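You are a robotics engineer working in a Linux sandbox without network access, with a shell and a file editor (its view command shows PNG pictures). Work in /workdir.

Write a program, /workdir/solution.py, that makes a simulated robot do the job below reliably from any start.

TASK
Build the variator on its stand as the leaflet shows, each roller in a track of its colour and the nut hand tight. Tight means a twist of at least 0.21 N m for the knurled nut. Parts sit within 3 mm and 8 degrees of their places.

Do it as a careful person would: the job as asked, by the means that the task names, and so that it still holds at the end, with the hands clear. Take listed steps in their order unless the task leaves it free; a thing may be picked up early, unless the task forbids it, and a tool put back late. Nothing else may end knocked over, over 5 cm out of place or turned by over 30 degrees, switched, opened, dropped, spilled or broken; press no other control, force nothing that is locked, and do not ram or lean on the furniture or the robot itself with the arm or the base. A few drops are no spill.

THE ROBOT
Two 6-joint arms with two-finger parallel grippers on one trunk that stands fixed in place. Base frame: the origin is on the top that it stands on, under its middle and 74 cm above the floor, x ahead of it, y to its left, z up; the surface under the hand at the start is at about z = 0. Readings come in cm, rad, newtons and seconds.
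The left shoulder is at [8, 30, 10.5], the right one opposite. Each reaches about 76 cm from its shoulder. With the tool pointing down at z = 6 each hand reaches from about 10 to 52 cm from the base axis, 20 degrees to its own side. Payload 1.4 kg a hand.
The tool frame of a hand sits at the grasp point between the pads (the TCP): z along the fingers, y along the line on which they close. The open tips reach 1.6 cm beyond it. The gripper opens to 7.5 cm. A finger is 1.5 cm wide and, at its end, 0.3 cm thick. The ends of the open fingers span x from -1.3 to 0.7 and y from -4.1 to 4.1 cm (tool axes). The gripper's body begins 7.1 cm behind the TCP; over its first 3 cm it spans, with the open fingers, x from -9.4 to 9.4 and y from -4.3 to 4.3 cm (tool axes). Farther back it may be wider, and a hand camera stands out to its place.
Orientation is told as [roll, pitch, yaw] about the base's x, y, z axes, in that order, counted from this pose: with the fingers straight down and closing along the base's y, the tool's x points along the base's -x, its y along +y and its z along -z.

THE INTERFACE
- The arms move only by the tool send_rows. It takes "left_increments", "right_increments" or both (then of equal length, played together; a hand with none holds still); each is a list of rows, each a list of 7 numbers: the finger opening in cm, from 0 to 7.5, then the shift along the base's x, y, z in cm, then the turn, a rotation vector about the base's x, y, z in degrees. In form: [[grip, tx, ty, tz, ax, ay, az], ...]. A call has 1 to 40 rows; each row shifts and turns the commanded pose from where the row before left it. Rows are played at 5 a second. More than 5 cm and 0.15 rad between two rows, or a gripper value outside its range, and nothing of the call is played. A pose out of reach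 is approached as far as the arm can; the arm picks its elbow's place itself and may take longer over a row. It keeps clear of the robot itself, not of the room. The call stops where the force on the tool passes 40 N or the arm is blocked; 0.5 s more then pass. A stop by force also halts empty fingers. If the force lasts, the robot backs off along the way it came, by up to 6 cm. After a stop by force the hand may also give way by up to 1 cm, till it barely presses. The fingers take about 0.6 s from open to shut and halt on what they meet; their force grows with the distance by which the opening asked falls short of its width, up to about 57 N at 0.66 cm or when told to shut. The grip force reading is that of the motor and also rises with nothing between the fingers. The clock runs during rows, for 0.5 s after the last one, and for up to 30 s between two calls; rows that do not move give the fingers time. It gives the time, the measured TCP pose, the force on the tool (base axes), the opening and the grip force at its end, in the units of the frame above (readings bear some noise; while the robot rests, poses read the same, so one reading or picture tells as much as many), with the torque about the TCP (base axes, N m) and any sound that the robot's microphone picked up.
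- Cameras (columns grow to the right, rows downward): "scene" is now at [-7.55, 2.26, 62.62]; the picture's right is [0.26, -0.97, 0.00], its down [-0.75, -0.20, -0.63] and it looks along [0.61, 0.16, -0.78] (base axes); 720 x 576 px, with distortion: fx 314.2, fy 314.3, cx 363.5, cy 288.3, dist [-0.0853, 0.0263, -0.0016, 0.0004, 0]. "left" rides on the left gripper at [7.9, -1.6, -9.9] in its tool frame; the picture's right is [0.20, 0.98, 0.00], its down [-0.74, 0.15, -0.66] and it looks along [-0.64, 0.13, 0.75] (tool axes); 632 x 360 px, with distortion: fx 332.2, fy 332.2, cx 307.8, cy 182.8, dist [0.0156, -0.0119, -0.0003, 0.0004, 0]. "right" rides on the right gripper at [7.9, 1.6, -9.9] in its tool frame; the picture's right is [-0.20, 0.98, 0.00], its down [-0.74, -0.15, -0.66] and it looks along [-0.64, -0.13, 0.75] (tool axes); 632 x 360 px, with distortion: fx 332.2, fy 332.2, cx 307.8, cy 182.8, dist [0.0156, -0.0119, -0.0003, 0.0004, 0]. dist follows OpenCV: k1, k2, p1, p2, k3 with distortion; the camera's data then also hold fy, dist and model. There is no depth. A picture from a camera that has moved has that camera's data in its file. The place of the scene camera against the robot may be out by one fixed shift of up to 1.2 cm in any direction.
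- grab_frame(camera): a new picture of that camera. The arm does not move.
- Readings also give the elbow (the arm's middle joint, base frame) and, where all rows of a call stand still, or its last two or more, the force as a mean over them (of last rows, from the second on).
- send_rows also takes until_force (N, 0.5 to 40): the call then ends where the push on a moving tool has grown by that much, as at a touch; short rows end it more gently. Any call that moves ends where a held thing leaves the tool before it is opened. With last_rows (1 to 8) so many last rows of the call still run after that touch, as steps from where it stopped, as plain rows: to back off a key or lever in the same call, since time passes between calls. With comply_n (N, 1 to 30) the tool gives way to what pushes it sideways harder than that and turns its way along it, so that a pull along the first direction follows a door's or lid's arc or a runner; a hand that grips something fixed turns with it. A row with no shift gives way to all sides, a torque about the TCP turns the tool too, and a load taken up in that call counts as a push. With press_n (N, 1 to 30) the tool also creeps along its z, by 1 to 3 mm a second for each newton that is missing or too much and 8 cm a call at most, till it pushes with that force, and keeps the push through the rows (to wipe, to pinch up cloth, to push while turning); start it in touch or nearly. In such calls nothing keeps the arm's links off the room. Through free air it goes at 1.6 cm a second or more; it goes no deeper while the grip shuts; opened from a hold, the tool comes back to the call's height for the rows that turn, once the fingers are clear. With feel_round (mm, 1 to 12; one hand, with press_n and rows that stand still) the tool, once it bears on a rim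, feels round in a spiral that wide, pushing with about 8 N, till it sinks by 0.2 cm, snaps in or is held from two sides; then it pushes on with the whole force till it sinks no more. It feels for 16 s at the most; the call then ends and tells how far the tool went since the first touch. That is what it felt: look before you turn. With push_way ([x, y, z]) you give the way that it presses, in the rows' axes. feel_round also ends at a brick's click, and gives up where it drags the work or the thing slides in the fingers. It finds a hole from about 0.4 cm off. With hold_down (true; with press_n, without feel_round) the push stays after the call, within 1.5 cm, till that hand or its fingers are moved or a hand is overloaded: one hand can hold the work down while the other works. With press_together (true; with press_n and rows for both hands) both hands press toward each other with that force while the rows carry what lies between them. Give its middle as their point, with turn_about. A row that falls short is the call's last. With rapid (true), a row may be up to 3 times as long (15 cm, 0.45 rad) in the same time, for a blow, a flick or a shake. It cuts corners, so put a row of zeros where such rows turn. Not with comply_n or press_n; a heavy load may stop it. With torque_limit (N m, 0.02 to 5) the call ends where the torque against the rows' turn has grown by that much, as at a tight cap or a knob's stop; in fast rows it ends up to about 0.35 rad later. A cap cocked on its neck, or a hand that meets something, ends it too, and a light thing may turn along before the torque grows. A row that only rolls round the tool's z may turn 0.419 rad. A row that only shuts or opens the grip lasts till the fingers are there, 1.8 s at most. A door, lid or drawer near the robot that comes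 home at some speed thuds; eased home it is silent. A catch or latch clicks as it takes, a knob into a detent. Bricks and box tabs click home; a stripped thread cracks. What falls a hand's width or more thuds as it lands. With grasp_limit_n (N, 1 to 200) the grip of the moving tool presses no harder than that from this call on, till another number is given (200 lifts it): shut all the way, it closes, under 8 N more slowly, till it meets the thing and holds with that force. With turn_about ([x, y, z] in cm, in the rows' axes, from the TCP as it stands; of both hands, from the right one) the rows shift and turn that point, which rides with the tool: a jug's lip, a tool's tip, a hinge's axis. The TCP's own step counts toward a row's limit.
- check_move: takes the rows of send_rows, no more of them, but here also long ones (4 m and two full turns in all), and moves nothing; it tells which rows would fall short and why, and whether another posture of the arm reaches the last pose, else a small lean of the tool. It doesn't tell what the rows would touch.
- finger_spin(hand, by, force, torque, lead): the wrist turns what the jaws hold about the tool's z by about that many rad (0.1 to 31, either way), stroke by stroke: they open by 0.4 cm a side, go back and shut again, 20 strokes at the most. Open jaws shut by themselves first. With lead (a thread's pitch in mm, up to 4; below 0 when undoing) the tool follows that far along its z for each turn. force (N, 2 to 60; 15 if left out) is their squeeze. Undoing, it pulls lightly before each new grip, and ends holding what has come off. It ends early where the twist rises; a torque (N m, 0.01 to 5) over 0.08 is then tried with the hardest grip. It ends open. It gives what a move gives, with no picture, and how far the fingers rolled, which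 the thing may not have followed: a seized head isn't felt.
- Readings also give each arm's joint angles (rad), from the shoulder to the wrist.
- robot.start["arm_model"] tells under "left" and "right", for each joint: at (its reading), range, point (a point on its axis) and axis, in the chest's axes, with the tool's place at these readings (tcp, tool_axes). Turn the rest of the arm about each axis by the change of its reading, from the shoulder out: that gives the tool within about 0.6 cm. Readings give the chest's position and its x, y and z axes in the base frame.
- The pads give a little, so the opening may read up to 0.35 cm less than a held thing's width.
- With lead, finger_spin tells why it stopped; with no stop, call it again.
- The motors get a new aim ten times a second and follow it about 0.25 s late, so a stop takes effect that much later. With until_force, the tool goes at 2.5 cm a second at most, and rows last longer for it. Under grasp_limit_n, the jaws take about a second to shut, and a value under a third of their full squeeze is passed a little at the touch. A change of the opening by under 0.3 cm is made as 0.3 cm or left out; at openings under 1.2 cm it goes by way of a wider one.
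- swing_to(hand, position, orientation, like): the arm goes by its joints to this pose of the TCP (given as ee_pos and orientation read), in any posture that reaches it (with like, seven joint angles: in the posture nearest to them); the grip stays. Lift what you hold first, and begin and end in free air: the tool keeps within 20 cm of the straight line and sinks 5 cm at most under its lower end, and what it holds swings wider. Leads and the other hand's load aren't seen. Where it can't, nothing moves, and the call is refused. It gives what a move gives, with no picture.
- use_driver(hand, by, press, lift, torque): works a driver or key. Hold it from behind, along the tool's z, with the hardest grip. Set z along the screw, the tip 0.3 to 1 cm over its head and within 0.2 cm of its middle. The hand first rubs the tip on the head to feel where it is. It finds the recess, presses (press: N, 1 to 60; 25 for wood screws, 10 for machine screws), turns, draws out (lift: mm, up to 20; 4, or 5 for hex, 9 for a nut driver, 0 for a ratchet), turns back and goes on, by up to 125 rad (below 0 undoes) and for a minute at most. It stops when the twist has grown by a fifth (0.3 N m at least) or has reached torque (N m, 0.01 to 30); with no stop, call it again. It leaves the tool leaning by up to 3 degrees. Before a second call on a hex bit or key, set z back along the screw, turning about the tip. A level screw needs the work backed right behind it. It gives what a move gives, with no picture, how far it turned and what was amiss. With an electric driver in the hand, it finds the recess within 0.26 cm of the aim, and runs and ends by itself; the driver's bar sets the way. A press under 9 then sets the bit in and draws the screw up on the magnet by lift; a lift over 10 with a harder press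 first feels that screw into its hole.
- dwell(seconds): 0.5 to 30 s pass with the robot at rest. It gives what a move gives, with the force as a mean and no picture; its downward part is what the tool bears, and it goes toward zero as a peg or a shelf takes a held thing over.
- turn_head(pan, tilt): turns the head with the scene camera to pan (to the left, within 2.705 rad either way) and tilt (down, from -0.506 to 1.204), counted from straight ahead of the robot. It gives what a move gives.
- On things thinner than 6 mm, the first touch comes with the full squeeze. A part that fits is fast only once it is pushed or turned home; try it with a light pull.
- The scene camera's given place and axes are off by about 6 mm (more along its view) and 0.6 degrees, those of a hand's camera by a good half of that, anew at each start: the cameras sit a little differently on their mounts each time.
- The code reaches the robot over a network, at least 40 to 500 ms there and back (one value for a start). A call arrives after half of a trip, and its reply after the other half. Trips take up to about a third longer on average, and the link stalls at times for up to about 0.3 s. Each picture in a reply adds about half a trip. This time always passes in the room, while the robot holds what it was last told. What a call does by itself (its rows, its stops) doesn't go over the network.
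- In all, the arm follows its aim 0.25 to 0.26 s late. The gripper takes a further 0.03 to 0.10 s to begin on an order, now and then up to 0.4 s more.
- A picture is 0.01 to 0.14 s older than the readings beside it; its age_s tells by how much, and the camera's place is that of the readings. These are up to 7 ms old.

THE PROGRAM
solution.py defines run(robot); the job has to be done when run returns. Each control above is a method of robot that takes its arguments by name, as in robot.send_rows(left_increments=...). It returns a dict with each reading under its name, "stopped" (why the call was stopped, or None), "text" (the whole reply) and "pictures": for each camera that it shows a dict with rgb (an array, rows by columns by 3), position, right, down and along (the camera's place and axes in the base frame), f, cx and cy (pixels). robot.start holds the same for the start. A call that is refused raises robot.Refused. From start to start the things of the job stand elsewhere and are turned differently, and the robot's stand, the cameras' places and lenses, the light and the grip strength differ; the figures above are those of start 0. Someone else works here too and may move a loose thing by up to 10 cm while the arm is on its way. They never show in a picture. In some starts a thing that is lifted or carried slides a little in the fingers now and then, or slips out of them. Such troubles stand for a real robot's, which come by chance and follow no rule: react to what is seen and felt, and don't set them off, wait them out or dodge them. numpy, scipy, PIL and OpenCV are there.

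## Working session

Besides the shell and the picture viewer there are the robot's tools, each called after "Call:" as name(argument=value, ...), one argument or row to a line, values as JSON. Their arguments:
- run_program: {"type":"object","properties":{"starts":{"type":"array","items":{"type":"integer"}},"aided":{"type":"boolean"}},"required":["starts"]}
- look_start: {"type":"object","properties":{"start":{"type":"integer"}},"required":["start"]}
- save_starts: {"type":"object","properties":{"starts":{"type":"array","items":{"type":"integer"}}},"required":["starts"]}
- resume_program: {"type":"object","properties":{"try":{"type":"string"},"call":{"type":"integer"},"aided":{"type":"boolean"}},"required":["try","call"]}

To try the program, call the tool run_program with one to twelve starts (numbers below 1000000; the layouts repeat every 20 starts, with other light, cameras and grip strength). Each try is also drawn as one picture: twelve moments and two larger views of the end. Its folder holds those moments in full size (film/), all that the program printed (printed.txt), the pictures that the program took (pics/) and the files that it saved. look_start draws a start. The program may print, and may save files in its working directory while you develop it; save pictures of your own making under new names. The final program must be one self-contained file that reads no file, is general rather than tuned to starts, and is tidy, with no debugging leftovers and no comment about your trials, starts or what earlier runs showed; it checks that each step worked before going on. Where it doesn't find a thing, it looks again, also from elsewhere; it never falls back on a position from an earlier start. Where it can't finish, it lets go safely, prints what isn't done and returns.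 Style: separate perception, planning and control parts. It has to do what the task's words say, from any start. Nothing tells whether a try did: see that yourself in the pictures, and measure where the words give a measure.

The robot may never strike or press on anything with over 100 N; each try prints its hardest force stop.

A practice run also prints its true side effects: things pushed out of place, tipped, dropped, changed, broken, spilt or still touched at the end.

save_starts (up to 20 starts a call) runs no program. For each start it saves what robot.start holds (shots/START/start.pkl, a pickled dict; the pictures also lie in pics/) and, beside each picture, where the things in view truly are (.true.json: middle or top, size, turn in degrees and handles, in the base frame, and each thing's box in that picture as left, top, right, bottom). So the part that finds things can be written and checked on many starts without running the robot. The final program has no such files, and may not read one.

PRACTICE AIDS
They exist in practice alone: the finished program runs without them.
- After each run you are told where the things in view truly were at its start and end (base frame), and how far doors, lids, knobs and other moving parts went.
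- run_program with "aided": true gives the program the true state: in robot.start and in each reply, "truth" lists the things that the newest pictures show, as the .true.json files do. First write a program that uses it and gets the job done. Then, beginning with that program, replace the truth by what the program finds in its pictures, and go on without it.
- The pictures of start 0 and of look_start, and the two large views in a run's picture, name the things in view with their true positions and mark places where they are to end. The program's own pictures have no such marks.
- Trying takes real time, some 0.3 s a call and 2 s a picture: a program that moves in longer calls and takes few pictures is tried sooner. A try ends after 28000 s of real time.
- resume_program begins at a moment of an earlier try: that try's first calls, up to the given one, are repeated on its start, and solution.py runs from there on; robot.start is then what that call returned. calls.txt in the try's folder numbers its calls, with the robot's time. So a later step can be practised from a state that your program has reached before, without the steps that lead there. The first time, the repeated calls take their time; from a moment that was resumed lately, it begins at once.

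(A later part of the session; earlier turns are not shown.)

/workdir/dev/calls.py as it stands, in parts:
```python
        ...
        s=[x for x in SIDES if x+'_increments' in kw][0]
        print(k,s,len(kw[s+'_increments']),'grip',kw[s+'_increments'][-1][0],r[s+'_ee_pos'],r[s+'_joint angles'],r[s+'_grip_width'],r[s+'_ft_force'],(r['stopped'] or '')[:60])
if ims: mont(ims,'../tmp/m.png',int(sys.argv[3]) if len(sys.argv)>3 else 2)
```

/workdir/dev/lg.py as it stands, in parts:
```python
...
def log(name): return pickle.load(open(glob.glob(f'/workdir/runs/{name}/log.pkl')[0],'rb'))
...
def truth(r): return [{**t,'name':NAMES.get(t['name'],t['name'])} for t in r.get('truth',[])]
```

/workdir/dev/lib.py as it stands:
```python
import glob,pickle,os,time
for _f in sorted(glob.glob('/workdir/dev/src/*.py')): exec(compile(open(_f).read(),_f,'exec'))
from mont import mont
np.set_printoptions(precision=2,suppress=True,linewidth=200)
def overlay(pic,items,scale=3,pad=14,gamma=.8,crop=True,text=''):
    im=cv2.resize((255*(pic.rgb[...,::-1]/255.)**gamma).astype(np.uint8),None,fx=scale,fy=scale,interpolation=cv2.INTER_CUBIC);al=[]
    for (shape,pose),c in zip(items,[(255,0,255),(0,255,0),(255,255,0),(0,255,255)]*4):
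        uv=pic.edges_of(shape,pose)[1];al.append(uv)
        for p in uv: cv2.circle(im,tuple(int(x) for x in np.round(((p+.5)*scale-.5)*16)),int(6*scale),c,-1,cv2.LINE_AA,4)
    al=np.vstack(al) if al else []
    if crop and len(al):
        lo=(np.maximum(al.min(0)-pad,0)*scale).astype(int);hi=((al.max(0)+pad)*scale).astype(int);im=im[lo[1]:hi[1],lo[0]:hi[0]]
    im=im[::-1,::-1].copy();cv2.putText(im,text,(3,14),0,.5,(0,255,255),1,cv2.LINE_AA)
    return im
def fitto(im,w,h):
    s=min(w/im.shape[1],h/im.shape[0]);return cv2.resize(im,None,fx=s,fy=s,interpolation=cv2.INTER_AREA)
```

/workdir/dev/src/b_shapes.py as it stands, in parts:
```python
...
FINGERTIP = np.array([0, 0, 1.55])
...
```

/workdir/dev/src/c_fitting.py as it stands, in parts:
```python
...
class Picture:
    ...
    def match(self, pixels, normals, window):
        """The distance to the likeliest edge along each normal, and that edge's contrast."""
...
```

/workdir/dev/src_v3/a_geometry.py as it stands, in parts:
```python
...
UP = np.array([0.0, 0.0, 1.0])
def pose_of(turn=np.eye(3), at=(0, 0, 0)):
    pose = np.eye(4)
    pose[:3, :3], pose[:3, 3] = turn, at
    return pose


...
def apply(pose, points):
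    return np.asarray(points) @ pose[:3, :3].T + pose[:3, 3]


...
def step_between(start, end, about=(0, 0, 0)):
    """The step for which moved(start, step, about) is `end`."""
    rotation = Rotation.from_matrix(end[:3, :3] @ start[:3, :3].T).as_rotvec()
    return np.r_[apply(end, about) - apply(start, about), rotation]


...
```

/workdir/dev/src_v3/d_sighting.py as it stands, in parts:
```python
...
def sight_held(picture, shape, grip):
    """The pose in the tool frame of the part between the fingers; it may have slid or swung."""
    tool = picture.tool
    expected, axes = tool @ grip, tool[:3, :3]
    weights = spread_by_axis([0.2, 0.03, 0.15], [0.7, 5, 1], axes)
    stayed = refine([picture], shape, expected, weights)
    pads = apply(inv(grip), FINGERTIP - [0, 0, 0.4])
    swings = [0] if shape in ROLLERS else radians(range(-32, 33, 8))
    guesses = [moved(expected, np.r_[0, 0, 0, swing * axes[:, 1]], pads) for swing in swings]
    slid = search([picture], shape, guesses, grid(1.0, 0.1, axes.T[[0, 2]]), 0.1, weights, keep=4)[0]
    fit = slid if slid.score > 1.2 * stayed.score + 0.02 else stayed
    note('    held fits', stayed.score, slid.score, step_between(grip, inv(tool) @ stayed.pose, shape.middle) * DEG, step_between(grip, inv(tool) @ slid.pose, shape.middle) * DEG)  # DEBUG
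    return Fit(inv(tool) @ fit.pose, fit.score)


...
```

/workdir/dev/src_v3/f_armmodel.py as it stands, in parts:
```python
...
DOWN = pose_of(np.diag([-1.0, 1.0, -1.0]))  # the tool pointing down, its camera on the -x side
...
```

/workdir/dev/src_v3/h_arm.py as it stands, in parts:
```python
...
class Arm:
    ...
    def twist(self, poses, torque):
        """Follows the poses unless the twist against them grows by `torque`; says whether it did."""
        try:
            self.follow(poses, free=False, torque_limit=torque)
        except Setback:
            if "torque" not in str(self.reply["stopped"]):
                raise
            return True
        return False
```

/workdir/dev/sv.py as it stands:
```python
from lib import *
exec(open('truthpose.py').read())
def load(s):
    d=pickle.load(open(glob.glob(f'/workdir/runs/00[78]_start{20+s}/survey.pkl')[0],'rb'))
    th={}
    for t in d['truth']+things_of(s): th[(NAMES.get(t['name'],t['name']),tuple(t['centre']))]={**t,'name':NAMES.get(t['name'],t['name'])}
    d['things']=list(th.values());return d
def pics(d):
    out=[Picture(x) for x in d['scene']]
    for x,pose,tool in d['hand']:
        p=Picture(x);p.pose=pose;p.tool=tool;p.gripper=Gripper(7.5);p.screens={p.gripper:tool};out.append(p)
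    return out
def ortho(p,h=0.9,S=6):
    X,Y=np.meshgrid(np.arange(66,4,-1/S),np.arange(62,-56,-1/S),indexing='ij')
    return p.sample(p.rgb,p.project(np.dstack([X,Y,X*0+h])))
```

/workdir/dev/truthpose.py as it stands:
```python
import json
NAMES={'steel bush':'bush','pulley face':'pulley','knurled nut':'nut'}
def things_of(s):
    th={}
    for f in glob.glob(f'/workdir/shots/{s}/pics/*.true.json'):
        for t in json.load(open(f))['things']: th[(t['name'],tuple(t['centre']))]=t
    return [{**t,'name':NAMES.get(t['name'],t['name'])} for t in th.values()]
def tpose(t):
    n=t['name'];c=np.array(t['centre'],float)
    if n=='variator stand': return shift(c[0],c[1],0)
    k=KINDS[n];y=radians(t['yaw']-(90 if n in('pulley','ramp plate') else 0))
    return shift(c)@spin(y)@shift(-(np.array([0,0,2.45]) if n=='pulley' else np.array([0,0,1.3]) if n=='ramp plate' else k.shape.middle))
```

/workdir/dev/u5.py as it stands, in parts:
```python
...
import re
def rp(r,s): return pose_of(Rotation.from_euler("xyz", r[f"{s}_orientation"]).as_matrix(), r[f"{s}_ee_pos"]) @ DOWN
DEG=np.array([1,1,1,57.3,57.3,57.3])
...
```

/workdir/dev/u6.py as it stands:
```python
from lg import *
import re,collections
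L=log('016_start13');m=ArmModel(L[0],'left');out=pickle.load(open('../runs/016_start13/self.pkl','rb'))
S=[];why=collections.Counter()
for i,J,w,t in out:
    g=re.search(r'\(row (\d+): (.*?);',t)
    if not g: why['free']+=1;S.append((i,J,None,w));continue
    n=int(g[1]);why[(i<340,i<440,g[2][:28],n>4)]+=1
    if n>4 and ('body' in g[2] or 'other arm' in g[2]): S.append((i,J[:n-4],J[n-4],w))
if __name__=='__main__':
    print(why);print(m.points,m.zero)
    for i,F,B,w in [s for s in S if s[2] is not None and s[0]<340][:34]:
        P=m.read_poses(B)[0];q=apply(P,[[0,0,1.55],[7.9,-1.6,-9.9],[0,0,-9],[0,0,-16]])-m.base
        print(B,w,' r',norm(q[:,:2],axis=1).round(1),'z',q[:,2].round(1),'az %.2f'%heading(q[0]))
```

```bash
cd /workdir/dev; cat harness.py t6.py; cat u9.py; cat ed.py; ls; ls ../runs | tail -30
```

```text
# ---------------- development harness
import pickle, os, time, traceback, sys
np.set_printoptions(precision=2, suppress=True, linewidth=220)
DEG = np.array([1, 1, 1, 57.3, 57.3, 57.3])
_LOG = []; _SHOW = []; _NOTES = []


def note(*a, show=None):
    _NOTES.append(' '.join(str(x) for x in [f"[{len(_LOG) - 1}]", *[round(float(x), 2) if isinstance(x, (float, np.floating)) else x for x in a], *([f'#{len(_SHOW)}', 'col %.2f' % colour_match([show[0]], *show[1][0])] if show and isinstance(show[1][0][0], Shape) else [])]))
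    if OFFLINE is True: print(_NOTES[-1])
    if show is not None:
        _SHOW.append((a[0], show[0], dict(show[0].screens), show[1], show[0].pose) if OFFLINE else None)


class Logged:
    def __init__(self, robot, past):
        self._r = robot; self._past = past; self.Refused = getattr(robot, 'Refused', RuntimeError)
        self.start = past[0] if past else robot.start
        _LOG.append(self.start)

    def __getattr__(self, name):
        def call(**kw):
            k = len(_LOG)
            if k < len(self._past):
                n, _, r = self._past[k]
                if n != name: raise EOFError(f'replay differs at {k}: {n} vs {name}')
            elif self._r is None: raise EOFError('end of log')
            else: r = getattr(self._r, name)(**kw)
            _LOG.append((name, kw, r))
            if r.get('stopped'): note('   STOPPED', name, r['stopped'])
            extra = [x for x in r if not x.startswith(('left_', 'right_', 'chest', 'head pan', 'left joints', 'right joints')) and x not in ('stopped', 'text', 'time', 'pictures', 'truth', 'taken') and r[x]]
            if extra: note('   EXTRA', name, {x: r[x] for x in extra})
            if not OFFLINE and name == 'grab_frame': open('notes.txt', 'w').write('\n'.join(_NOTES) + '\n')
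            return r
        return call


_real_run = run
OFFLINE = False


def run(robot):
    past = []
    if RESUME and robot.start.get('time', 1) != 0.0:
        past = pickle.load(open(f'/workdir/runs/{RESUME[0]}/log.pkl', 'rb'))[:RESUME[1] + 1]
    t = time.time(); c = time.process_time()
    try:
        _real_run(Logged(robot, past))
    except Exception:
        traceback.print_exc(file=sys.stdout)
    finally:
        pickle.dump(_LOG, open('log.pkl', 'wb')); open('notes.txt', 'w').write('\n'.join(_NOTES) + '\n')
        print('real', round(time.time() - t), 'cpu', round(time.process_time() - c), 'calls', len(_LOG))
from sv import *
import sys
note=lambda *a,**k:None
for s in eval(sys.argv[1]) if len(sys.argv)>1 else range(20):
    d=load(s);T=d['things'];S=tpose([t for t in T if t['name']=='variator stand'][0]);v=TopView(Picture(d['scene'][0]));off=v.stand()[:3,3]-S[:3,3]
    st=pickle.load(open(f'../shots/{s}/start.pkl','rb'));M={k:ArmModel(st,k) for k in SIDES};t0=time.time();out=[]
    spots=spread_out([x-off for x in v.free_spots(3.0)],S);rough=np.vstack([POSTS,v.fences()-off])
    P=shift(0,0,3)@spin(heading(S[:3,3]-M['right'].base));pcs=[(STAND,np.eye(4)),(BUSH,P),(PULLEY,P),(PLATE,P@shift(0,0,2.6))]
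    for n,seats,rise,k in(('bush',[P@spin(a) for a in angles(12)],6.6,1),('pulley',[P@spin(a) for a in angles(6)],6.6,2),('ramp plate',[P@shift(0,0,2.6)@spin(a) for a in angles(3)],2.6,3),*[('slide piece',[P@spin(a)@shift(4.15,0,3.6)],1.7,4) for a in angles(3)],('nut',[shift(0,0,8.2)@spin(a) for a in angles(12)],1.4,4)):
        A=Surroundings(apply(S,Assembly(pcs[:k]).cloud),rough);pl=Planner(M,KINDS[n],[S@x for x in seats],rise,A);o=n[:3]+':'
        for t in T:
            if t['name']!=n: continue
            p=tpose(t)
            if t['tilt']>30: p=moved(p,np.r_[0,0,0,radians(t['tilt'])*p[:3,0 if s==15 else 1]],KINDS[n].shape.middle)
            r=pl.direct(p)
            if r: o+=f'{r.side[0]}{r.cost:.0f}';continue
            r=pl.staged(p,spots)
            if r is None: o+='[NONE]';continue
            rest=upright(pl.kind,r.goal);r2=pl.direct(levelled(rest,pl.kind.shape.middle))
            o+=f'[{r.side[0]}{r.cost:.0f} t{np.degrees(tilt_of(rest)):.0f} '+(f'{r2.side[0]}{r2.cost:.0f}]' if r2 else 'NO]')
        out.append(o)
    print(s,len(spots),*out,round(time.time()-t0),flush=True)
from u6 import *
T=np.array([[0.84,-0.81,2.35,1.02,1.64,-0.17],[0.19,-0.43,2.35,1.,1.41,-0.29],[-0.42,-0.56,2.47,1.22,1.57,0.56],[0.64,-0.65,2.35,1.36,1.86,1.34],[0.7,-0.57,2.23,1.45,1.57,0.64],[0.47,-0.67,2.41,1.23,1.7,-0.61]])
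Bj=np.vstack([[s[2] for s in S if s[2] is not None],T]);Fj=np.vstack([s[1][::-1][::3] for s in S])
Bj=Bj[Bj[:,0]<1.35];Fj=Fj[Fj[:,0]<1.35]
def seg(p,a,b):
    d=b-a;t=np.clip(((p-a)*d).sum(-1)/(d*d).sum(-1),0,1);return norm(p-a-t[...,None]*d,axis=-1)
cache={}
def balls(x): return np.array([[x[0],-1.6,x[1],x[2]],[x[3],0,x[4],x[5]],[x[6],x[7],x[8],x[9]],[x[6],-x[7],x[8],x[9]]])
def parts(x,J):
    if id(J) not in cache: cache[id(J)]=m._chain(J)
    P,ax,pt=cache[id(J)];H=balls(x);y=x[10:]
    h=np.einsum('nij,kj->nki',P[:,:3,:3],H[:,:3])+P[:,None,:3,3]
    sh,el=pt[:,1,None],pt[:,2,None];b=m.base
    D=np.stack([seg(h,b,b+y[0]*UP)-y[1],seg(h,sh,el)-y[2],seg(h,np.array([y[3],0,0]),np.array([y[3],0,60]))-y[4],seg(h,np.array([y[5],-30,y[6]]),np.array([y[5],30,y[6]]))+99],-1)
    return D-H[:,3,None]
rng=np.random.default_rng(1);best=None
for it in range(8):
    x0=np.r_[8,-11,2, -2,-1,4, -1,3,-7,3, 10,6,4,-2.5,4,0,10,3.]
    def res(x):
        b=parts(x,Bj).min((1,2));f=parts(x,Fj).min((1,2))
        return np.r_[b+.25+np.maximum(b,0),2*np.minimum(f,0),(x-x0)*.6]
    r=least_squares(res,x0+rng.normal(size=len(x0))*(it>0),loss='soft_l1',f_scale=1,max_nfev=60)
    if best is None or r.cost<best.cost: best=r
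x=best.x.round(1)
print(balls(x),x[10:]);D=parts(x,Bj);b=D.min((1,2));f=parts(x,Fj).min((1,2))
print('boundary',np.percentile(b,[0,5,25,50,75,95,99,100]),'free',np.percentile(f,[0,1,5]))
print(collections.Counter(map(lambda i:tuple(map(int,np.unravel_index(i,(4,4)))),D.reshape(len(D),-1).argmin(1))))
for k in np.argsort(-b)[:4]: print(Bj[k],b[k].round(1),m.read_poses(Bj[k])[0][:3,3].round(0))
print(parts(x,T).min((1,2)))
def sub(p,*pairs):
    p='/workdir/dev/src/'+p;s=open(p).read()
    for a,b in zip(pairs[::2],pairs[1::2]):
        assert s.count(a)==1,(p,a,s.count(a));s=s.replace(a,b)
    open(p,'w').write(s)
base0.py
build.py
calls.py
e1.py
e2.py
e3.py
ed.py
f1.py
f2.py
f3.py
f4.py
f5.py
g1.py
g2.py
g3.py
g4.py
harness.py
k2.py
k3.py
k4.py
kin1.py
lg.py
lib.py
models0.py
mont.py
p1.py
p2.py
p3.py
p4.py
p5.py
replay.py
src
src_v1
src_v2
src_v3
sv.py
t1.py
t2.py
t3.py
t4.py
t5.py
t6.py
t7.py
truthpose.py
u1.py
u2.py
u3.py
u4.py
u5.py
u6.py
u7.py
u8.py
u9.py
vis0.py
x_fric.py
x_nut.py
x_self.py
x_survey.py
008_start36
008_start37
008_start38
008_start39
009_start20
009_start33
010_start33
011_start13
012_start13
013_start1
013_start13
013_start15
013_start8
014_start1
014_start13
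014_start15
014_start8
015_start20
015_start22
015_start23
015_start24
015_start25
015_start26
015_start27
015_start29
015_start30
015_start31
015_start32
015_start34
016_start13
```

```bash
cd /workdir/dev; cp -r src src_v4; cat lg.py | head -40; cat u6.py; cat > w1.py <<'E'
import pickle,glob,re,collections,numpy as np
np.set_printoptions(precision=2,suppress=True,linewidth=200)
c=collections.Counter()
for f in sorted(glob.glob('../runs/01[45]_start*/log.pkl')):
    L=pickle.load(open(f,'rb'))
    for k,e in enumerate(L[1:],1):
        n,kw,r=e
        if n!='send_rows': continue
        head=r['text'].split('time:')[0].strip()
        c[re.sub(r'[\d.]+','N',head)[:160]]+=1
        if 'reach' in head: 
            side='left' if 'left_increments' in kw else 'right'
            print(f[8:20],k,side,len(kw[side+'_increments']),head[:260].replace('\n',' '),np.array(r[side+'_joint angles'])[[0,1,3,4,5,6]])
for k,v in c.most_common(12): print(v,k)
E
python w1.py
```

```text
from lib import *
exec(open('truthpose.py').read())
def log(name): return pickle.load(open(glob.glob(f'/workdir/runs/{name}/log.pkl')[0],'rb'))
def scenes(L): return [(k,c[2]) for k,c in enumerate(L) if k and c[0]=='grab_frame' and c[1]['camera']=='scene']
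def truth(r): return [{**t,'name':NAMES.get(t['name'],t['name'])} for t in r.get('truth',[])]
from lg import *
import re,collections
L=log('016_start13');m=ArmModel(L[0],'left');out=pickle.load(open('../runs/016_start13/self.pkl','rb'))
S=[];why=collections.Counter()
for i,J,w,t in out:
    g=re.search(r'\(row (\d+): (.*?);',t)
    if not g: why['free']+=1;S.append((i,J,None,w));continue
    n=int(g[1]);why[(i<340,i<440,g[2][:28],n>4)]+=1
    if n>4 and ('body' in g[2] or 'other arm' in g[2]): S.append((i,J[:n-4],J[n-4],w))
if __name__=='__main__':
    print(why);print(m.points,m.zero)
    for i,F,B,w in [s for s in S if s[2] is not None and s[0]<340][:34]:
        P=m.read_poses(B)[0];q=apply(P,[[0,0,1.55],[7.9,-1.6,-9.9],[0,0,-9],[0,0,-16]])-m.base
        print(B,w,' r',norm(q[:,:2],axis=1).round(1),'z',q[:,2].round(1),'az %.2f'%heading(q[0]))
6942 
```

```bash
cd /workdir/dev; cat > w1.py <<'E'
import pickle,glob,re,collections,numpy as np
np.set_printoptions(precision=2,suppress=True,linewidth=200)
c=collections.Counter()
for f in sorted(glob.glob('../runs/01[45]_start*/log.pkl')):
    L=pickle.load(open(f,'rb'))
    for k,e in enumerate(L[1:],1):
        n,kw,r=e
        if n!='send_rows': continue
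        ls=[l for l in r['text'].split('\n') if not re.match(r'(left_|right_|time|chest|head pan)',l)]
        head=' '.join(ls)
        c[re.sub(r'-?[\d.]+','N',head)[:200]]+=1
        if 'reach' in head: 
            side='left' if 'left_increments' in kw else 'right'
            print(f[8:20],k,side,len(kw[side+'_increments']),head[:300].replace('\n',' '),np.array(r[side+'_joint angles'])[[0,1,3,4,5,6]])
for k,v in c.most_common(14): print(v,k)
E
python w1.py
```

```text
014_start1/l 55 right 32 right hand out of reach, approached as far as the arm can: row 31 (row 31: the arm would meet the other arm; short by 1.4 cm and 0.017 rad) right joints allow a turn about the tool's z of: [1.222, -1.047] [1.42 0.69 0.88 1.03 1.59 0.8 ]
015_start23/ 26 left 24 left hand out of reach, approached as far as the arm can: row 19 (row 19: the arm would meet the robot's body; short by 0.1 cm and 0.07 rad) left joints allow a turn about the tool's z of: [1.745, 0.0] [ 0.84 -0.81  2.35  1.02  1.64 -0.17]
015_start23/ 167 left 28 left hand out of reach, approached as far as the arm can: row 21 (row 21: joint 4 at its end (1 is at the shoulder); short by 0.6 cm and 0.017 rad) left joints allow a turn about the tool's z of: [0.0, -1.222] [0.69 0.92 0.39 1.51 1.67 0.77]
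015_start23/ 332 left 28 left hand out of reach, approached as far as the arm can: row 27 (row 27: joint 4 at its end (1 is at the shoulder); short by 0.5 cm and 0.035 rad) left joints allow a turn about the tool's z of: [0.349, -2.269] [ 0.74 -0.21  1.74  1.53  1.59 -0.8 ]
015_start23/ 435 left 28 left hand out of reach, approached as far as the arm can: row 26 (row 26: joint 4 at its end (1 is at the shoulder); short by 0.3 cm and 0.017 rad) left joints allow a turn about the tool's z of: [0.349, -2.269] [ 0.71 -0.21  1.71  1.53  1.55 -0.78]
015_start23/ 548 left 28 left hand out of reach, approached as far as the arm can: row 24 (row 24: joint 4 at its end (1 is at the shoulder); short by 0.4 cm and 0.035 rad) left joints allow a turn about the tool's z of: [0.524, -1.92] [ 0.61 -0.27  1.68  1.53  1.48 -0.77]
015_start23/ 652 left 28 left hand out of reach, approached as far as the arm can: row 23 (row 23: joint 4 at its end (1 is at the shoulder); short by 0.4 cm and 0.017 rad) left joints allow a turn about the tool's z of: [0.873, -1.396] [ 0.51 -0.27  1.64  1.53  1.34 -0.76]
015_start23/ 654 left 18 left hand out of reach, approached as far as the arm can: row 12 (row 12: joint 4 at its end (1 is at the shoulder); short by 0.3 cm and 0.052 rad) left joints allow a turn about the tool's z of: [1.571, -0.873] [ 0.92 -0.1   1.66  1.53  1.92  0.49]
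015_start23/ 656 left 7 left hand out of reach, approached as far as the arm can: row 2 (row 2: joint 4 at its end (1 is at the shoulder); short by 0.5 cm and 0.035 rad) left joints allow a turn about the tool's z of: [1.571, -0.698] [ 0.91 -0.11  1.68  1.53  1.87  0.56]
015_start23/ 658 left 9 left hand out of reach, approached as far as the arm can: row 2 (row 2: joint 4 at its end (1 is at the shoulder); short by 0.5 cm and 0.035 rad) left joints allow a turn about the tool's z of: [1.92, -0.698] [ 0.86 -0.08  1.66  1.53  1.84  0.59]
015_start23/ 664 left 26 left hand out of reach, approached as far as the arm can: row 11 (row 11: the arm would meet the robot's body; short by 0.4 cm and 0.052 rad) left joints allow a turn about the tool's z of: [0.0, 0.0] [ 1.78  0.03  1.87  1.4   1.83 -0.35]
015_start25/ 26 left 23 left hand out of reach, approached as far as the arm can: row 17 (row 17: the arm would meet the robot's body; short by 0.2 cm and 0.07 rad) left joints allow a turn about the tool's z of: [1.571, 0.0] [ 0.97 -0.83  2.34  1.07  1.7  -0.29]
015_start25/ 28 left 28 left hand out of reach, approached as far as the arm can: row 4 (row 4: the arm would meet the robot's body; short by 0.2 cm and 0.052 rad) left joints allow a turn about the tool's z of: [1.571, 0.0] [ 0.97 -0.82  2.34  1.07  1.7  -0.29]
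015_start25/ 36 left 25 left hand out of reach, approached as far as the arm can: row 24 (row 24: the arm would meet the robot's body; short by 0.7 cm and 0.035 rad) left joints allow a turn about the tool's z of: [1.745, 0.0] [ 0.19 -0.43  2.35  1.    1.41 -0.29]
015_start25/ 42 left 11 left hand out of reach, approached as far as the arm can: row 9 (row 9: the arm would meet the robot's body; short by 0.5 cm and 0.017 rad) left joints allow a turn about the tool's z of: [0.349, 0.0] [-0.42 -0.56  2.47  1.22  1.57  0.56]
015_start25/ 43 left 13 left hand out of reach, approached as far as the arm can: row 4 (row 4: the arm would meet the robot's body; short by 0.5 cm and 0.017 rad) left joints allow a turn about the tool's z of: [0.349, 0.0] [-0.42 -0.56  2.47  1.22  1.56  0.56]
015_start25/ 44 left 13 left hand out of reach, approached as far as the arm can: row 1 (row 1: the arm would meet the robot's body; short by 0.3 cm and 0.017 rad) left joints allow a turn about the tool's z of: [0.349, 0.0] [-0.42 -0.56  2.47  1.22  1.56  0.56]
015_start25/ 45 left 17 left hand out of reach, approached as far as the arm can: row 1 (row 1: the arm would meet the robot's body; short by 0.4 cm and 0.017 rad) left joints allow a turn about the tool's z of: [0.349, 0.0] [-0.42 -0.56  2.47  1.22  1.56  0.56]
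015_start25/ 50 left 25 left hand out of reach, approached as far as the arm can: row 9 (row 9: joint 4 at its end (1 is at the shoulder); short by 0.9 cm and 0.035 rad) left joints allow a turn about the tool's z of: [1.745, 0.0] [-0.28 -0.47  2.05  1.53  1.45  0.5 ]
015_start25/ 52 left 31 left hand out of reach, approached as far as the arm can: row 2 (row 2: joint 4 at its end (1 is at the shoulder); short by 0.4 cm and 0.017 rad) left joints allow a turn about the tool's z of: [1.92, 0.0] [-0.28 -0.51  2.06  1.53  1.44  0.48]
015_start25/ 54 left 25 left hand out of reach, approached as far as the arm can: row 1 (row 1: joint 4 at its end (1 is at the shoulder); short by 0.6 cm and 0.035 rad) left joints allow a turn about the tool's z of: [1.92, 0.0] [-0.28 -0.5   2.06  1.53  1.45  0.49]
015_start25/ 56 left 31 left hand out of reach, approached as far as the arm can: row 2 (row 2: joint 4 at its end (1 is at the shoulder); short by 0.5 cm and 0.017 rad) left joints allow a turn about the tool's z of: [1.92, 0.0] [-0.28 -0.52  2.06  1.53  1.45  0.49]
015_start25/ 58 left 25 left hand out of reach, approached as far as the arm can: row 8 (row 8: the arm would meet the robot's body; short by 1.7 cm and 0.07 rad) left joints allow a turn about the tool's z of: [1.396, 0.0] [ 0.64 -0.65  2.35  1.36  1.86  1.34]
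015_start25/ 60 left 32 left hand out of reach, approached as far as the arm can: row 14 (row 14: joint 4 at its end (1 is at the shoulder); short by 0.8 cm and 0.105 rad) left joints allow a turn about the tool's z of: [0.0, -0.349] [-0.58 -0.65  2.26  1.51  0.98 -0.19]
015_start25/ 65 left 13 left hand out of reach, approached as far as the arm can: row 6 (row 6: joint 4 at its end (1 is at the shoulder); short by 0.7 cm and 0.035 rad) left joints allow a turn about the tool's z of: [0.0, -1.745] [ 0.19 -0.38  2.89 -1.54  2.05 -0.82]
015_start30/ 58 left 21 left hand out of reach, approached as far as the arm can: row 15 (row 15: the arm would meet the other arm; short by 0.6 cm and 0.07 rad) left joints allow a turn about the tool's z of: [0.0, -0.175] [1.53 0.82 0.64 1.21 1.58 0.45]
015_start30/ 60 left 5 left hand out of reach, approached as far as the arm can: row 1 (row 1: the arm would meet the other arm; short by 0.3 cm and 0.052 rad) left joints allow a turn about the tool's z of: [0.0, -0.175] [1.53 0.82 0.64 1.21 1.58 0.45]
015_start30/ 111 left 25 left hand out of reach, approached as far as the arm can: row 24 (row 24: the arm would meet the robot's body; short by 0.9 cm and 0.035 rad) left joints allow a turn about the tool's z of: [0.0, -0.175] [ 0.47 -0.67  2.41  1.23  1.7  -0.61]
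015_start30/ 139 left 26 left hand out of reach, approached as far as the arm can: row 23 (row 23: joint 4 at its end (1 is at the shoulder); short by 0.6 cm and 0.052 rad) left joints allow a turn about the tool's z of: [0.175, -1.396] [0.01 0.56 1.04 1.53 1.51 0.61]
015_start30/ 539 left 33 left hand out of reach, approached as far as the arm can: row 20 (row 20: the arm can't take that pose from this posture; short by 1.7 cm and 0.052 rad) left joints allow a turn about the tool's z of: [0.0, -1.222] [0.75 0.82 0.35 1.43 1.65 0.84]
015_start31/ 13 right 24 right hand out of reach, approached as far as the arm can: row 4 (row 4: the arm would meet the robot's body; short by 0.2 cm and 0.052 rad) right joints allow a turn about the tool's z of: [2.094, 0.0] [ 0.89 -0.81  2.34  1.03  1.53 -0.04]
015_start32/ 365 left 28 left hand out of reach, approached as far as the arm can: row 4 (row 4: the arm would meet the robot's body; short by 0.1 cm and 0.052 rad) left joints allow a turn about the tool's z of: [2.793, -0.873] [ 0.7  -0.57  2.23  1.45  1.57  0.64]
015_start32/ 368 left 23 left hand out of reach, approached as far as the arm can: row 1 (row 1: the arm would meet the robot's body; short by 0.4 cm and 0.017 rad) left joints allow a turn about the tool's z of: [1.047, 0.0] [-0.72 -0.58  2.66  1.28  0.87  0.75]
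015_start32/ 369 left 22 left hand out of reach, approached as far as the arm can: row 1 (row 1: the arm would meet the robot's body; short by 0.6 cm and 0.017 rad) left joints allow a turn about the tool's z of: [1.047, 0.0] [-0.72 -0.58  2.66  1.28  0.87  0.75]
015_start32/ 370 left 32 left hand out of reach, approached as far as the arm can: row 1 (row 1: the arm would meet the robot's body; short by 0.4 cm and 0.017 rad) left joints allow a turn about the tool's z of: [1.047, 0.0] [-0.72 -0.58  2.66  1.28  0.87  0.75]
015_start32/ 372 left 16 left hand out of reach, approached as far as the arm can: row 14 (row 14: joint 6 at its end (1 is at the shoulder); short by 1.1 cm and 0.035 rad) left joints allow a turn about the tool's z of: [4.363, 0.0] [ 0.03 -0.62  3.   -0.14  0.83  2.05]
015_start32/ 375 left 38 left hand out of reach, approached as far as the arm can: row 22 (row 22: joint 4 at its end (1 is at the shoulder); short by 0.9 cm and 0.07 rad) left joints allow a turn about the tool's z of: [1.745, -2.443] [-0.2   0.73  1.04  1.53  0.58 -0.33]
015_start32/ 377 left 24 left hand out of reach, approached as far as the arm can: row 6 (row 6: joint 4 at its end (1 is at the shoulder); short by 0.4 cm and 0.07 rad) left joints allow a turn about the tool's z of: [1.745, -2.443] [-0.15  0.71  1.07  1.54  0.72 -0.36]
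015_start32/ 391 left 28 left hand out of reach, approached as far as the arm can: row 4 (row 4: the arm would meet the robot's body; short by 0.1 cm and 0.052 rad) left joints allow a turn about the tool's z of: [2.793, -0.873] [ 0.72 -0.58  2.23  1.45  1.57  0.66]
015_start32/ 394 left 24 left hand out of reach, approached as far as the arm can: row 2 (row 2: the arm would meet the robot's body; short by 0.5 cm and 0.017 rad) left joints allow a turn about the tool's z of: [1.047, 0.0] [-0.7  -0.59  2.66  1.28  0.87  0.77]
015_start32/ 395 left 22 left hand out of reach, approached as far as the arm can: row 1 (row 1: the arm would meet the robot's body; short by 0.6 cm and 0.017 rad) left joints allow a turn about the tool's z of: [1.047, 0.0] [-0.7  -0.59  2.66  1.28  0.87  0.77]
015_start32/ 396 left 31 left hand out of reach, approached as far as the arm can: row 1 (row 1: the arm would meet the robot's body; short by 0.4 cm and 0.017 rad) left joints allow a turn about the tool's z of: [1.047, 0.0] [-0.7  -0.59  2.66  1.28  0.87  0.77]
015_start32/ 398 left 15 left hand out of reach, approached as far as the arm can: row 13 (row 13: joint 6 at its end (1 is at the shoulder); short by 0.4 cm and 0.017 rad) left joints allow a turn about the tool's z of: [4.363, 0.0] [ 0.04 -0.6   2.99 -0.14  0.83  2.05]
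015_start32/ 401 left 37 left hand out of reach, approached as far as the arm can: row 22 (row 22: joint 4 at its end (1 is at the shoulder); short by 1.3 cm and 0.122 rad) left joints allow a turn about the tool's z of: [1.745, -2.443] [-0.2   0.73  1.04  1.53  0.59 -0.34]
015_start32/ 403 left 23 left hand out of reach, approached as far as the arm can: row 4 (row 4: joint 4 at its end (1 is at the shoulder); short by 0.3 cm and 0.052 rad) left joints allow a turn about the tool's z of: [1.745, -2.443] [-0.17  0.72  1.07  1.54  0.68 -0.37]
3529 right joints allow a turn about the tool's z of: [N, N]
2984 left joints allow a turn about the tool's z of: [N, N]
202 right joints allow a turn about the tool's z of: [N, N] stops so far: N, the hardest at N N
140 left joints allow a turn about the tool's z of: [N, N] stops so far: N, the hardest at N N
24 left joints allow a turn about the tool's z of: [N, N] stopped in row N (left hand): the torque grew by the amount asked; the commanded pose is now the measured one
21 left hand out of reach, approached as far as the arm can: row N (row N: joint N at its end (N is at the shoulder); short by N cm and N rad) left joints allow a turn about the tool's z of: [N, N]
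19 left hand out of reach, approached as far as the arm can: row N (row N: the arm would meet the robot's body; short by N cm and N rad) left joints allow a turn about the tool's z of: [N, N]
12 right joints allow a turn about the tool's z of: [N, N] stopped in row N (right hand): the torque grew by the amount asked; the commanded pose is now the measured one
3 left joints allow a turn about the tool's z of: [N, N] stops so far: N, the hardest at N N stopped in row N (left hand): the torque grew by the amount asked; the commanded pose is now the measured one
2 left hand out of reach, approached as far as the arm can: row N (row N: the arm would meet the other arm; short by N cm and N rad) left joints allow a turn about the tool's z of: [N, N]
1 right hand out of reach, approached as far as the arm can: row N (row N: the arm would meet the other arm; short by N cm and N rad) right joints allow a turn about the tool's z of: [N, N]
1 left joints allow a turn about the tool's z of: [N, N] stopped in row N (left hand): the held thing left the tool; the commanded pose is now the measured one
1 right joints allow a turn about the tool's z of: [N, N] stopped in row N (right hand): the held thing left the tool; the commanded pose is now the measured one
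1 left joints allow a turn about the tool's z of: [N, N] stops so far: N, the hardest at N N stopped in row N (left hand): the force on the tool passed its limit at N N (the readings are from after the 
```

```bash
cd /workdir/dev; cat > w2.py <<'E'
from lg import *
import re
for f in sorted(glob.glob('../runs/01[345]_start*/log.pkl')):
    L=pickle.load(open(f,'rb'));N=open(f.replace('log.pkl','notes.txt')).read().split('\n')
    for k,e in enumerate(L[1:],1):
        n,kw,r=e
        if n=='send_rows' and kw.get('torque_limit')==0.2:
            s='left' if 'left_increments' in kw else 'right';p=L[k-1][2]
            lo=[l for l in N if l.startswith(f'[{k-1}]') and 'lower' in l]
            nx=[l for l in N if re.match(r'\[\d+\]',l) and int(l[1:l.index(']')])>k and ' nut ' in l and 'plan' not in l][:1]
            tn=lambda r:[ (np.round(t.get('middle',t.get('top')),2),t.get('tilt')) for t in truth(r) if t['name']=='nut']
            print(f[8:19],k,s[0],lo[-1][12:60] if lo else '','F',p[s+'_ft_force'][2],r[s+'_ft_force'][2],'dz',np.round(np.array(r[s+'_ee_pos'])-p[s+'_ee_pos'],2),bool(r['stopped']),nx[0][:70] if nx else '')
E
python w2.py; grep -n "register\|SETBACK\|lower" ../runs/015_start20/notes.txt | sed -n 8,32p | cut -c1-150
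```

```text
014_start1/ 481 r wer 0.12 [-0.01  0.1   0.86  0.45 -0.32  0.23] [ F 5.8 1.4 dz [-0.21  0.31 -0.06] False [486]   nut 0.59 [-0.    0.01  0.94 -0.05 -0.01 -0.  ] #159 col 1.00
014_start13 466 r wer 0.11 [-0.08 -0.13  0.92 -0.43  0.09  0.1 ] [ F 7.0 -0.3 dz [-0.22 -0.05 -0.01] False [471]   nut 0.64 [-0.    0.    0.82  0.09 -0.11  0.  ] #127 col 1.00
015_start20 503 l wer -0.45 [ 0.12 -0.01  0.65 -0.13 -0.92  0.12]  F 7.8 1.5 dz [0.04 0.1  0.01] False [508]   nut 0.59 [-0.03  0.03  0.81 -0.19  0.09  0.  ] #136 col 1.00
015_start22 470 r wer 0.21 [-0.19  0.07  0.82  0.57 -0.21  0.29] [ F 3.5 0.0 dz [-0.27  0.74  0.06] False [476]   nut 0.1 [-0.    0.01  0.01  0.04 -0.03  0.  ] #133 col 0.38
015_start22 497 l wer -0.45 [ 0.06  0.01  0.79 -0.14 -0.52 -0.15]  F 10.6 0.3 dz [0.09 0.25 0.  ] False [502]   nut 0.63 [-0.01  0.    0.92 -0.38 -0.07  0.  ] #140 col 1.00
015_start23 990 l wer -0.45 [ 0.19 -0.08  0.67 -0.56 -0.71 -0.12]  F 9.9 0.8 dz [-0.04  0.24  0.01] False [995]   nut 0.61 [ 0.01 -0.02  0.86 -0.01  0.23 -0.  ] #217 col 1.00
015_start24 485 l wer -0.45 [ 0.13 -0.03  0.71 -0.74 -1.26 -0.3 ]  F 5.6 0.0 dz [-0.15  0.09  0.03] False [490]   nut 0.64 [-0.01  0.02  0.9  -0.23  0.22  0.  ] #125 col 1.00
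015_start25 549 l wer 0.16 [-0.08 -0.01  0.96 -0.32 -0.35 -0.01] [ F 6.9 0.0 dz [ 0.61  0.1  -0.03] False [554]   nut 0.57 [ 0.02 -0.01  0.84 -0.37  0.4  -0.  ] #153 col 1.00
015_start26 487 l wer -0.45 [ 0.01 -0.04  0.72 -0.92 -1.15 -0.07]  F 8.9 1.0 dz [-0.05  0.27  0.03] False [492]   nut 0.59 [ 0.01 -0.01  0.86 -0.44  0.63 -0.  ] #129 col 1.00
015_start27 454 l wer 0.22 [ 0.07  0.04  0.86 -0.43 -0.34  0.05] [ F 4.0 -0.3 dz [ 0.07 -0.09 -0.11] False [459]   nut 0.59 [ 0.04 -0.02  0.78  0.6  -0.04  0.  ] #120 col 1.00
015_start29 440 l wer 0.11 [-0.05 -0.02  0.81 -0.17 -0.08 -0.16] [ F 4.3 -0.7 dz [ 0.47  0.58 -0.02] False [445]   nut 0.15 [-0.    0.    1.16  0.06  0.07 -0.  ] #122 col 0.59
015_start29 470 l wer -0.05 [-0.09 -0.07  0.91 -0.22 -0.72  0.  ]  F 6.3 0.8 dz [ 0.07 -0.05 -0.02] False [475]   nut 0.61 [ 0.02 -0.    0.85  0.25 -0.01 -0.  ] #129 col 1.00
015_start30 726 r wer 0.13 [-0.01  0.05  0.82  0.63 -0.51 -0.23] [ F 1.2 -1.4 dz [-0.2   0.23  0.  ] False [732]   nut 0.6 [ 0.02 -0.01  0.84 -0.11  0.2  -0.  ] #236 col 1.00
015_start31 423 r wer 0.11 [ 0.01  0.05  0.84  0.52 -0.47  0.01] [ F 6.5 -0.2 dz [-0.14  0.13 -0.03] False [428]   nut 0.6 [ 0.01  0.01  0.93  0.71  0.31 -0.  ] #119 col 1.00
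015_start34 413 r wer 0.14 [ 0.05 -0.08  0.9   0.3  -0.43  0.16] [ F 4.9 0.3 dz [-0.25  0.07 -0.06] False [418]   nut 0.62 [ 0.01  0.    0.84 -0.2  -0.22 -0.  ] #120 col 1.00
64:[82]     wide register 0.19 0.2
65:[82]     register 0.19 [0.04 0.02 0.03 0.2  0.03 0.  ]
66:[82] SETBACK the assembly is not where it was
67:[84]     lower 0.13 [-0.11 -0.    1.23  0.18 -0.13 -0.07] [0.3, 0.4, 2.9]
69:[91]     register 0.48 [ 0.09  0.05  0.02  0.1  -0.09  0.  ]
82:[106]     wide register 0.19 0.19
83:[106]     register 0.19 [-0.01 -0.11  0.03  0.09  0.13  0.  ]
84:[106] SETBACK the assembly is not where it was
85:[108]     lower -0.05 [ 0.09  0.1   0.86  0.29 -0.14 -0.  ] [-0.8, 0.0, 5.3]
87:[115]     register 0.48 [-0.02 -0.02  0.   -0.03  0.04  0.  ]
100:[128]     wide register 0.21 0.21
101:[128]     register 0.21 [-0.07 -0.06 -0.03  0.13  0.09  0.  ]
104:[130]     register 0.43 [ 0.09  0.    0.03 -0.02 -0.02  0.  ]
106:[137]     lower 3.39 [ 0.05  0.09  3.28  0.12  0.2  -0.12] [0.5, 0.0, -1.8]
107:[138]     lower 2.19 [ 0.02  0.06  2.12  0.09  0.25 -0.24] [-0.3, -0.2, -2.4]
108:[139]     lower 0.99 [ 0.03  0.07  0.8   0.04  0.21 -0.24] [-1.1, 1.3, -3.0]
109:[140]     lower -0.21 [ 0.02  0.07 -0.12  0.07  0.17 -0.23] [-0.3, 0.3, 1.3]
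110:[141]     lower -0.45 [ 0.01  0.06 -0.12  0.07  0.17 -0.23] [-0.3, 0.7, 1.3]
111:[146]     wide register 0.38 0.4
112:[146]     register 0.38 [-0.11  0.12 -0.06 -0.24 -0.08  0.  ]
125:[161]     register 0.63 [ 0.09  0.11 -0.02  0.25 -0.06 -0.28]
128:[163]     register 0.6 [ 0.05 -0.09  0.05  0.12  0.12  0.01]
130:[170]     lower 0.44 [-0.08  0.11  0.5   0.16 -0.1  -0.02] [0.9, -0.1, 1.0]
131:[171]     lower -0.45 [-0.06  0.1  -0.1   0.51 -0.23 -0.08] [1.2, 1.0, 3.1]
132:[177]     register 0.56 [-0.02 -0.07 -0.06 -0.2   0.01  0.3 ]
```

```bash
cd /workdir/dev; cat > w2.py <<'E'
from lg import *
import re
def rp(r,s): return pose_of(Rotation.from_euler('xyz',r[s+'_orientation']).as_matrix(),r[s+'_ee_pos'])@DOWN
for f in sorted(glob.glob('../runs/01[345]_start*/log.pkl')):
    L=pickle.load(open(f,'rb'));N=open(f.replace('log.pkl','notes.txt')).read().split('\n')
    for k,e in enumerate(L[1:],1):
        n,kw,r=e
        if n=='send_rows' and kw.get('torque_limit')==0.2:
            s='left' if 'left_increments' in kw else 'right';p=L[k-1][2]
            A,B=rp(p,s),rp(r,s);c=apply(inv(A),apply(A,FINGERTIP)+0.1*UP)
            nx=[l for l in N if re.match(r'\[\d+\]',l) and int(l[1:l.index(']')])>k and ' nut ' in l and 'plan' not in l][:1]
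            held=[l for l in N if re.match(r'\[\d+\]',l) and int(l[1:l.index(']')])<k and 'held fits' in l][-1]
            T=[(np.round(t.get('middle',t.get('top')),1).tolist(),t.get('tilt')) for t in truth(L[k-3][2])+truth(L[k-4][2])+truth(L[k-5][2]) if t['name']=='nut'][:1]
            print(f[8:19],k,s[0],'lean %.0f'%np.degrees(np.arccos(-A[2,2])),step_between(A,B,c)*[1,1,1,57.3,57.3,57.3],'F',r[s+'_ft_force'],r[s+'_torque'],'open',step_between(B,rp(L[k+2][2],s),c)[:3],nx[0][8:17])
E
python w2.py; sed -n '/^\[45[0-9]\]/,/^\[476\]/p' ../runs/015_start22/notes.txt | cut -c1-200 | tail -16
```

```text
[451] plan nut right 3 1.03 lean [20.48 14.9 ] [26.6   7.77  8.26] [ 0.57 -0.41  2.52  0.69  1.75  0.61  1.07  0.47  1.28  1.11  1.43 -0.47]
[453]   hover 0.53 [ 0.07 -0.07 -0.07 -0.82  1.89 -0.43] #129 col 1.00
[455]   at grip [-0.11  0.04 -0.03 -0.05  0.27  0.55]
[456]   shut 3.1 [-0.08 -0.02 -0.03  0.01  0.27  0.46]
[458]     held fits 0.53 0.56 [ 0.   -0.01 -0.01  0.24  0.79 -0.13] [ 0.03 -0.02 -0.16  0.24  6.03 -0.16]
[458]   held 0.53 #130 col 1.00
[460]     held fits 0.53 0.57 [-0.02 -0.01  0.02  0.17  0.14 -0.1 ] [ 0.05 -0.01 -0.09  0.1   2.55 -0.06]
[460]   held 0.53 #131 col 1.00
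[460]     register 0.55 [-0.07  0.14 -0.09 -0.28 -0.27  0.32]
[462]     held fits 0.59 0.6 [-0.05 -0.01  0.05  0.11  0.99 -0.06] [-0.02 -0.01 -0.    0.02  1.63 -0.01]
[462]   held 0.59 #132 col 1.00
[462]     register 0.55 [-0.02 -0.02  0.06 -0.16 -0.01 -0.08]
[468]     settled [0. 0.] [-0.07  0.1   0.01 -0.28  0.19  0.29]
[469]     lower 0.21 [-0.19  0.07  0.82  0.57 -0.21  0.29] [0.1, 1.6, 3.5]
[473]   stroke left 25 0.0
[476]     register 0.54 [ 0.01 -0.11 -0.03 -0.07  0.47 -0.04]Traceback (most recent call last):
  File "/workdir/dev/w2.py", line 13, in <module>
    T=[(np.round(t.get('middle',t.get('top')),1).tolist(),t.get('tilt')) for t in truth(L[k-3][2])+truth(L[k-4][2])+truth(L[k-5][2]) if t['name']=='nut'][:1]
        ~~~~~~~~^^^^^^^^^^^^^^^^^^^^^^^^^^^^^^^^
    return _wrapfunc(a, 'round', decimals=decimals, out=out)
    return _wrapit(obj, method, *args, **kwds)
    result = getattr(arr, method)(*args, **kwds)
TypeError: unsupported operand type(s) for *: 'NoneType' and 'float'
```

```bash
cd /workdir/dev; sed -i '/T=\[(np.round/d' w2.py; python w2.py; python - <<'E'
from lg import *
L=log('015_start22')
for k in (462,476): print([t for t in truth(L[k][2]) if t['name']=='nut'])
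print(L[470][2]['text'][-500:])
E
```

```text
014_start1/ 481 r lean 10 [  0.05   0.15  -0.05   1.39  -2.11 -57.33] F [-0.2, -1.5, 1.4] [0.17, 0.05, -0.02] open [-0.13  0.14  0.03] nut 0.59 
014_start13 466 r lean 14 [  0.12  -0.25  -0.02  -2.62  -1.82 -57.06] F [0.4, -2.5, -0.3] [0.18, 0.07, 0.0] open [0.1  0.03 0.1 ] nut 0.64 
015_start20 503 l lean 16 [ -0.15  -0.23   0.01   0.86  -0.92 -57.08] F [-0.5, 0.0, 1.5] [0.05, 0.01, 0.03] open [-0.06 -0.09  0.03] nut 0.59 
015_start22 470 r lean 20 [  0.13   0.57   0.07   2.23   3.12 -57.08] F [-0.4, -1.3, 0.0] [0.01, 0.0, 0.01] open [ 0.12 -0.03  0.07] nut 0.1 [
015_start22 497 l lean 13 [ -0.2    0.04   0.    -1.1    1.24 -57.36] F [-2.0, 1.3, 0.3] [0.06, -0.04, 0.05] open [-0.01 -0.02  0.03] nut 0.63 
015_start23 990 l lean 15 [ -0.35   0.01   0.01  -0.18  -0.48 -56.94] F [-3.1, -0.3, 0.8] [-0.08, -0.29, 0.03] open [ 0.18 -0.02  0.15] nut 0.61 
015_start24 485 l lean 9 [ -0.35  -0.24   0.06  -6.31  -1.12 -57.04] F [-1.9, 0.7, 0.0] [-0.03, -0.03, 0.06] open [0.18 0.05 0.18] nut 0.64 
015_start25 549 l lean 15 [  0.26  -0.09  -0.04   0.22   1.59 -57.45] F [-1.9, -0.6, 0.0] [0.09, -0.28, 0.02] open [-0.02 -0.04  0.07] nut 0.57 
015_start26 487 l lean 21 [ -0.39   0.03   0.04   2.04  -4.97 -57.01] F [-2.2, 0.6, 1.0] [-0.03, -0.25, 0.02] open [0.07 0.02 0.08] nut 0.59 
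015_start27 454 l lean 10 [ -0.21  -0.28  -0.1   -2.8    1.01 -57.19] F [-1.5, 0.7, -0.3] [0.09, -0.14, 0.04] open [-0.08 -0.07  0.02] nut 0.59 
015_start29 440 l lean 15 [  0.3    0.2   -0.01  -1.13  -0.59 -57.31] F [-0.1, -0.2, -0.7] [0.04, -0.02, 0.01] open [0.13 0.21 0.17] nut 0.15 
015_start29 470 l lean 10 [ -0.06  -0.29  -0.02  -1.33  -0.36 -56.78] F [0.1, 1.2, 0.8] [-0.1, 0.05, 0.05] open [ 0.01 -0.08  0.09] nut 0.61 
015_start30 726 r lean 14 [  0.    -0.1   -0.01  -2.32  -0.43 -57.22] F [-1.4, -2.6, -1.4] [0.24, -0.08, 0.02] open [ 0.12 -0.01  0.25] nut 0.6 [
015_start31 423 r lean 10 [  0.1   -0.01  -0.04  -2.06  -0.99 -56.55] F [0.1, -3.2, -0.2] [0.13, 0.07, 0.06] open [0.   0.05 0.21] nut 0.6 [
015_start34 413 r lean 8 [ -0.1   -0.16  -0.05  -1.04  -2.63 -56.95] F [-0.9, 0.0, 0.3] [-0.07, -0.05, 0.06] open [0.12 0.1  0.1 ] nut 0.62 
[{'name': 'nut', 'centre': [26.1, 6.6, 10.2], 'size': [3.2, 3.2, 1.5], 'yaw': -98.0, 'tilt': 3, 'foot_top_z': [9.3, 11.0]}]
[{'name': 'nut', 'centre': [24.7, 9.9, 7.2], 'size': [3.2, 3.2, 1.5], 'yaw': -150.0, 'tilt': 23, 'foot_top_z': [5.7, 8.6]}]
, 29.89, 32.39]
right_ee_pos: [25.2, 7.99, 12.17]
right_orientation: [0.063, -0.356, 0.551]
right_ft_force: [-0.4, -1.3, 0.0]
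right_torque: [0.01, 0.0, 0.01]
right_grip_width: 3.07
right_finger_force: 58.9
right_joint angles: [1.103, 0.429, 0.0, 1.312, 1.061, 1.7, 0.517]
right_elbow: [11.92, -18.4, 34.51]
right joints allow a turn about the tool's z of: [1.571, -2.618]
chest position: [0.02, 0.01, 10.5]
chest axes: [[1.0, 0.0, 0.0], [0.0, 1.0, 0.0], [0.0, 0.0, 1.0]]
head pan, tilt: [-0.002, 1.1]
```

```bash
cd /workdir; sed -n '1,3p;412,416p' runs/015_start34/calls.txt | cut -c1-160; cat > solution.py <<'E'
import numpy as np
def run(robot):
    s = 'right' if robot.start['right_grip_width'] < 4 else 'left'
    def show(tag, r):
        print(tag, r[s+'_ee_pos'], r[s+'_ft_force'], r[s+'_grip_width'], r['stopped'] if 'stopped' in r else '')
    def nut():
        r = robot.grab_frame(camera=s)
        print('   ', [(t['centre'], t['tilt'], t['yaw']) for t in r['truth'] if 'nut' in t['name']])
    show('start', robot.start); nut()
    for k in range(6):
        show('up', robot.send_rows(**{s+'_increments': [[0, 0, 0, 0.15, 0, 0, 0]]*2 + [[0]*7]})); nut()
E
```

```text
1 1.9 s turn_head
2 7.8 s send_rows
3 13.5 s send_rows
412 1068.7 s send_rows
413 1071.8 s send_rows
414 1072.8 s send_rows
415 1074.3 s send_rows
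416 1075.5 s send_rows
```

Call:
resume_program(
  try="015_start34",
  call=413,
  aided=true,
)

```text
start 34: the program ran to its end; ended at 1084 s after 13 calls; force stops 0; side effects: var nut is still touched; picture: runs/017_start34/film.png
truly, at the start (base frame, cm): variator stand middle [29.4, -3.8, 4.6], turned 96.0 degrees; steel bush middle [21.7, 17.2, 2.9], turned 17.0 degrees; pulley face middle [37.2, 18.2, 3.5], turned -167.0 degrees; ramp plate middle [27.3, 36.6, 2.0], turned 153.0 degrees; red roller middle [45.5, -19.0, 1.9], turned 0.0 degrees; blue roller middle [38.5, -19.0, 1.9], turned 0.0 degrees; red roller middle [45.5, -26.0, 1.9], turned 0.0 degrees; blue roller middle [38.5, -26.0, 1.9], turned 0.0 degrees; red roller middle [45.5, -33.0, 1.9], turned 0.0 degrees; blue roller middle [38.5, -33.0, 1.9], turned 0.0 degrees; slide piece middle [31.7, -21.0, 1.7], turned -63.0 degrees; slide piece middle [21.7, -18.6, 1.7], turned 92.0 degrees; slide piece middle [23.5, -30.1, 1.7], turned 164.0 degrees; knurled nut middle [28.0, -35.7, 1.7], turned -59.0 degrees; roller parts board middle [36.0, -27.5, 0.8], turned -90.0 degrees; pulley parts board middle [36.0, 21.5, 1.8], turned -90.0 degrees
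truly, at the end (base frame, cm): variator stand middle [29.4, -3.8, 4.6], turned 96.0 degrees; pulley face middle [29.4, -3.8, 5.5], turned 139.0 degrees; ramp plate middle [29.4, -3.8, 7.0], turned 19.0 degrees; slide piece middle [25.3, -3.0, 7.4], turned 169.0 degrees; slide piece middle [32.1, -0.7, 7.4], turned 51.0 degrees; slide piece middle [30.7, -7.8, 7.4], turned -71.0 degrees; knurled nut middle [29.4, -3.8, 9.9], turned -53.0 degrees; roller parts board middle [36.0, -27.5, 0.8], turned -90.0 degrees; pulley parts board middle [36.0, 21.5, 1.8], turned -90.0 degrees; variator leaflet middle [61.5, -3.0, 13.3], turned -90.0 degrees; new brake pad middle [30.0, 48.5, 4.4], turned -90.0 degrees
start [29.68, -4.65, 11.06] [-1.0, -1.3, 0.6] 3.04 None
    [([29.4, -3.8, 9.9], 0, -53.0)]
up [29.68, -4.64, 11.07] [-2.2, -1.5, -3.2] 3.04 None
    [([29.4, -3.8, 9.9], 0, -53.0)]
up [29.68, -4.64, 11.09] [-1.5, -3.3, -4.4] 3.04 None
    [([29.4, -3.8, 9.9], 0, -53.0)]
up [29.67, -4.64, 11.11] [-1.7, -2.6, -8.2] 3.04 None
    [([29.4, -3.8, 9.9], 0, -53.0)]
up [29.66, -4.65, 11.13] [-3.3, -3.3, -8.6] 3.04 None
    [([29.4, -3.8, 9.9], 0, -53.0)]
up [29.66, -4.65, 11.14] [-1.5, -2.1, -8.3] 3.04 None
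    [([29.4, -3.8, 9.9], 0, -53.0)]
up [29.65, -4.66, 11.16] [-1.7, -3.4, -10.8] 3.08 None
    [([29.4, -3.8, 9.9], 0, -53.0)]
```

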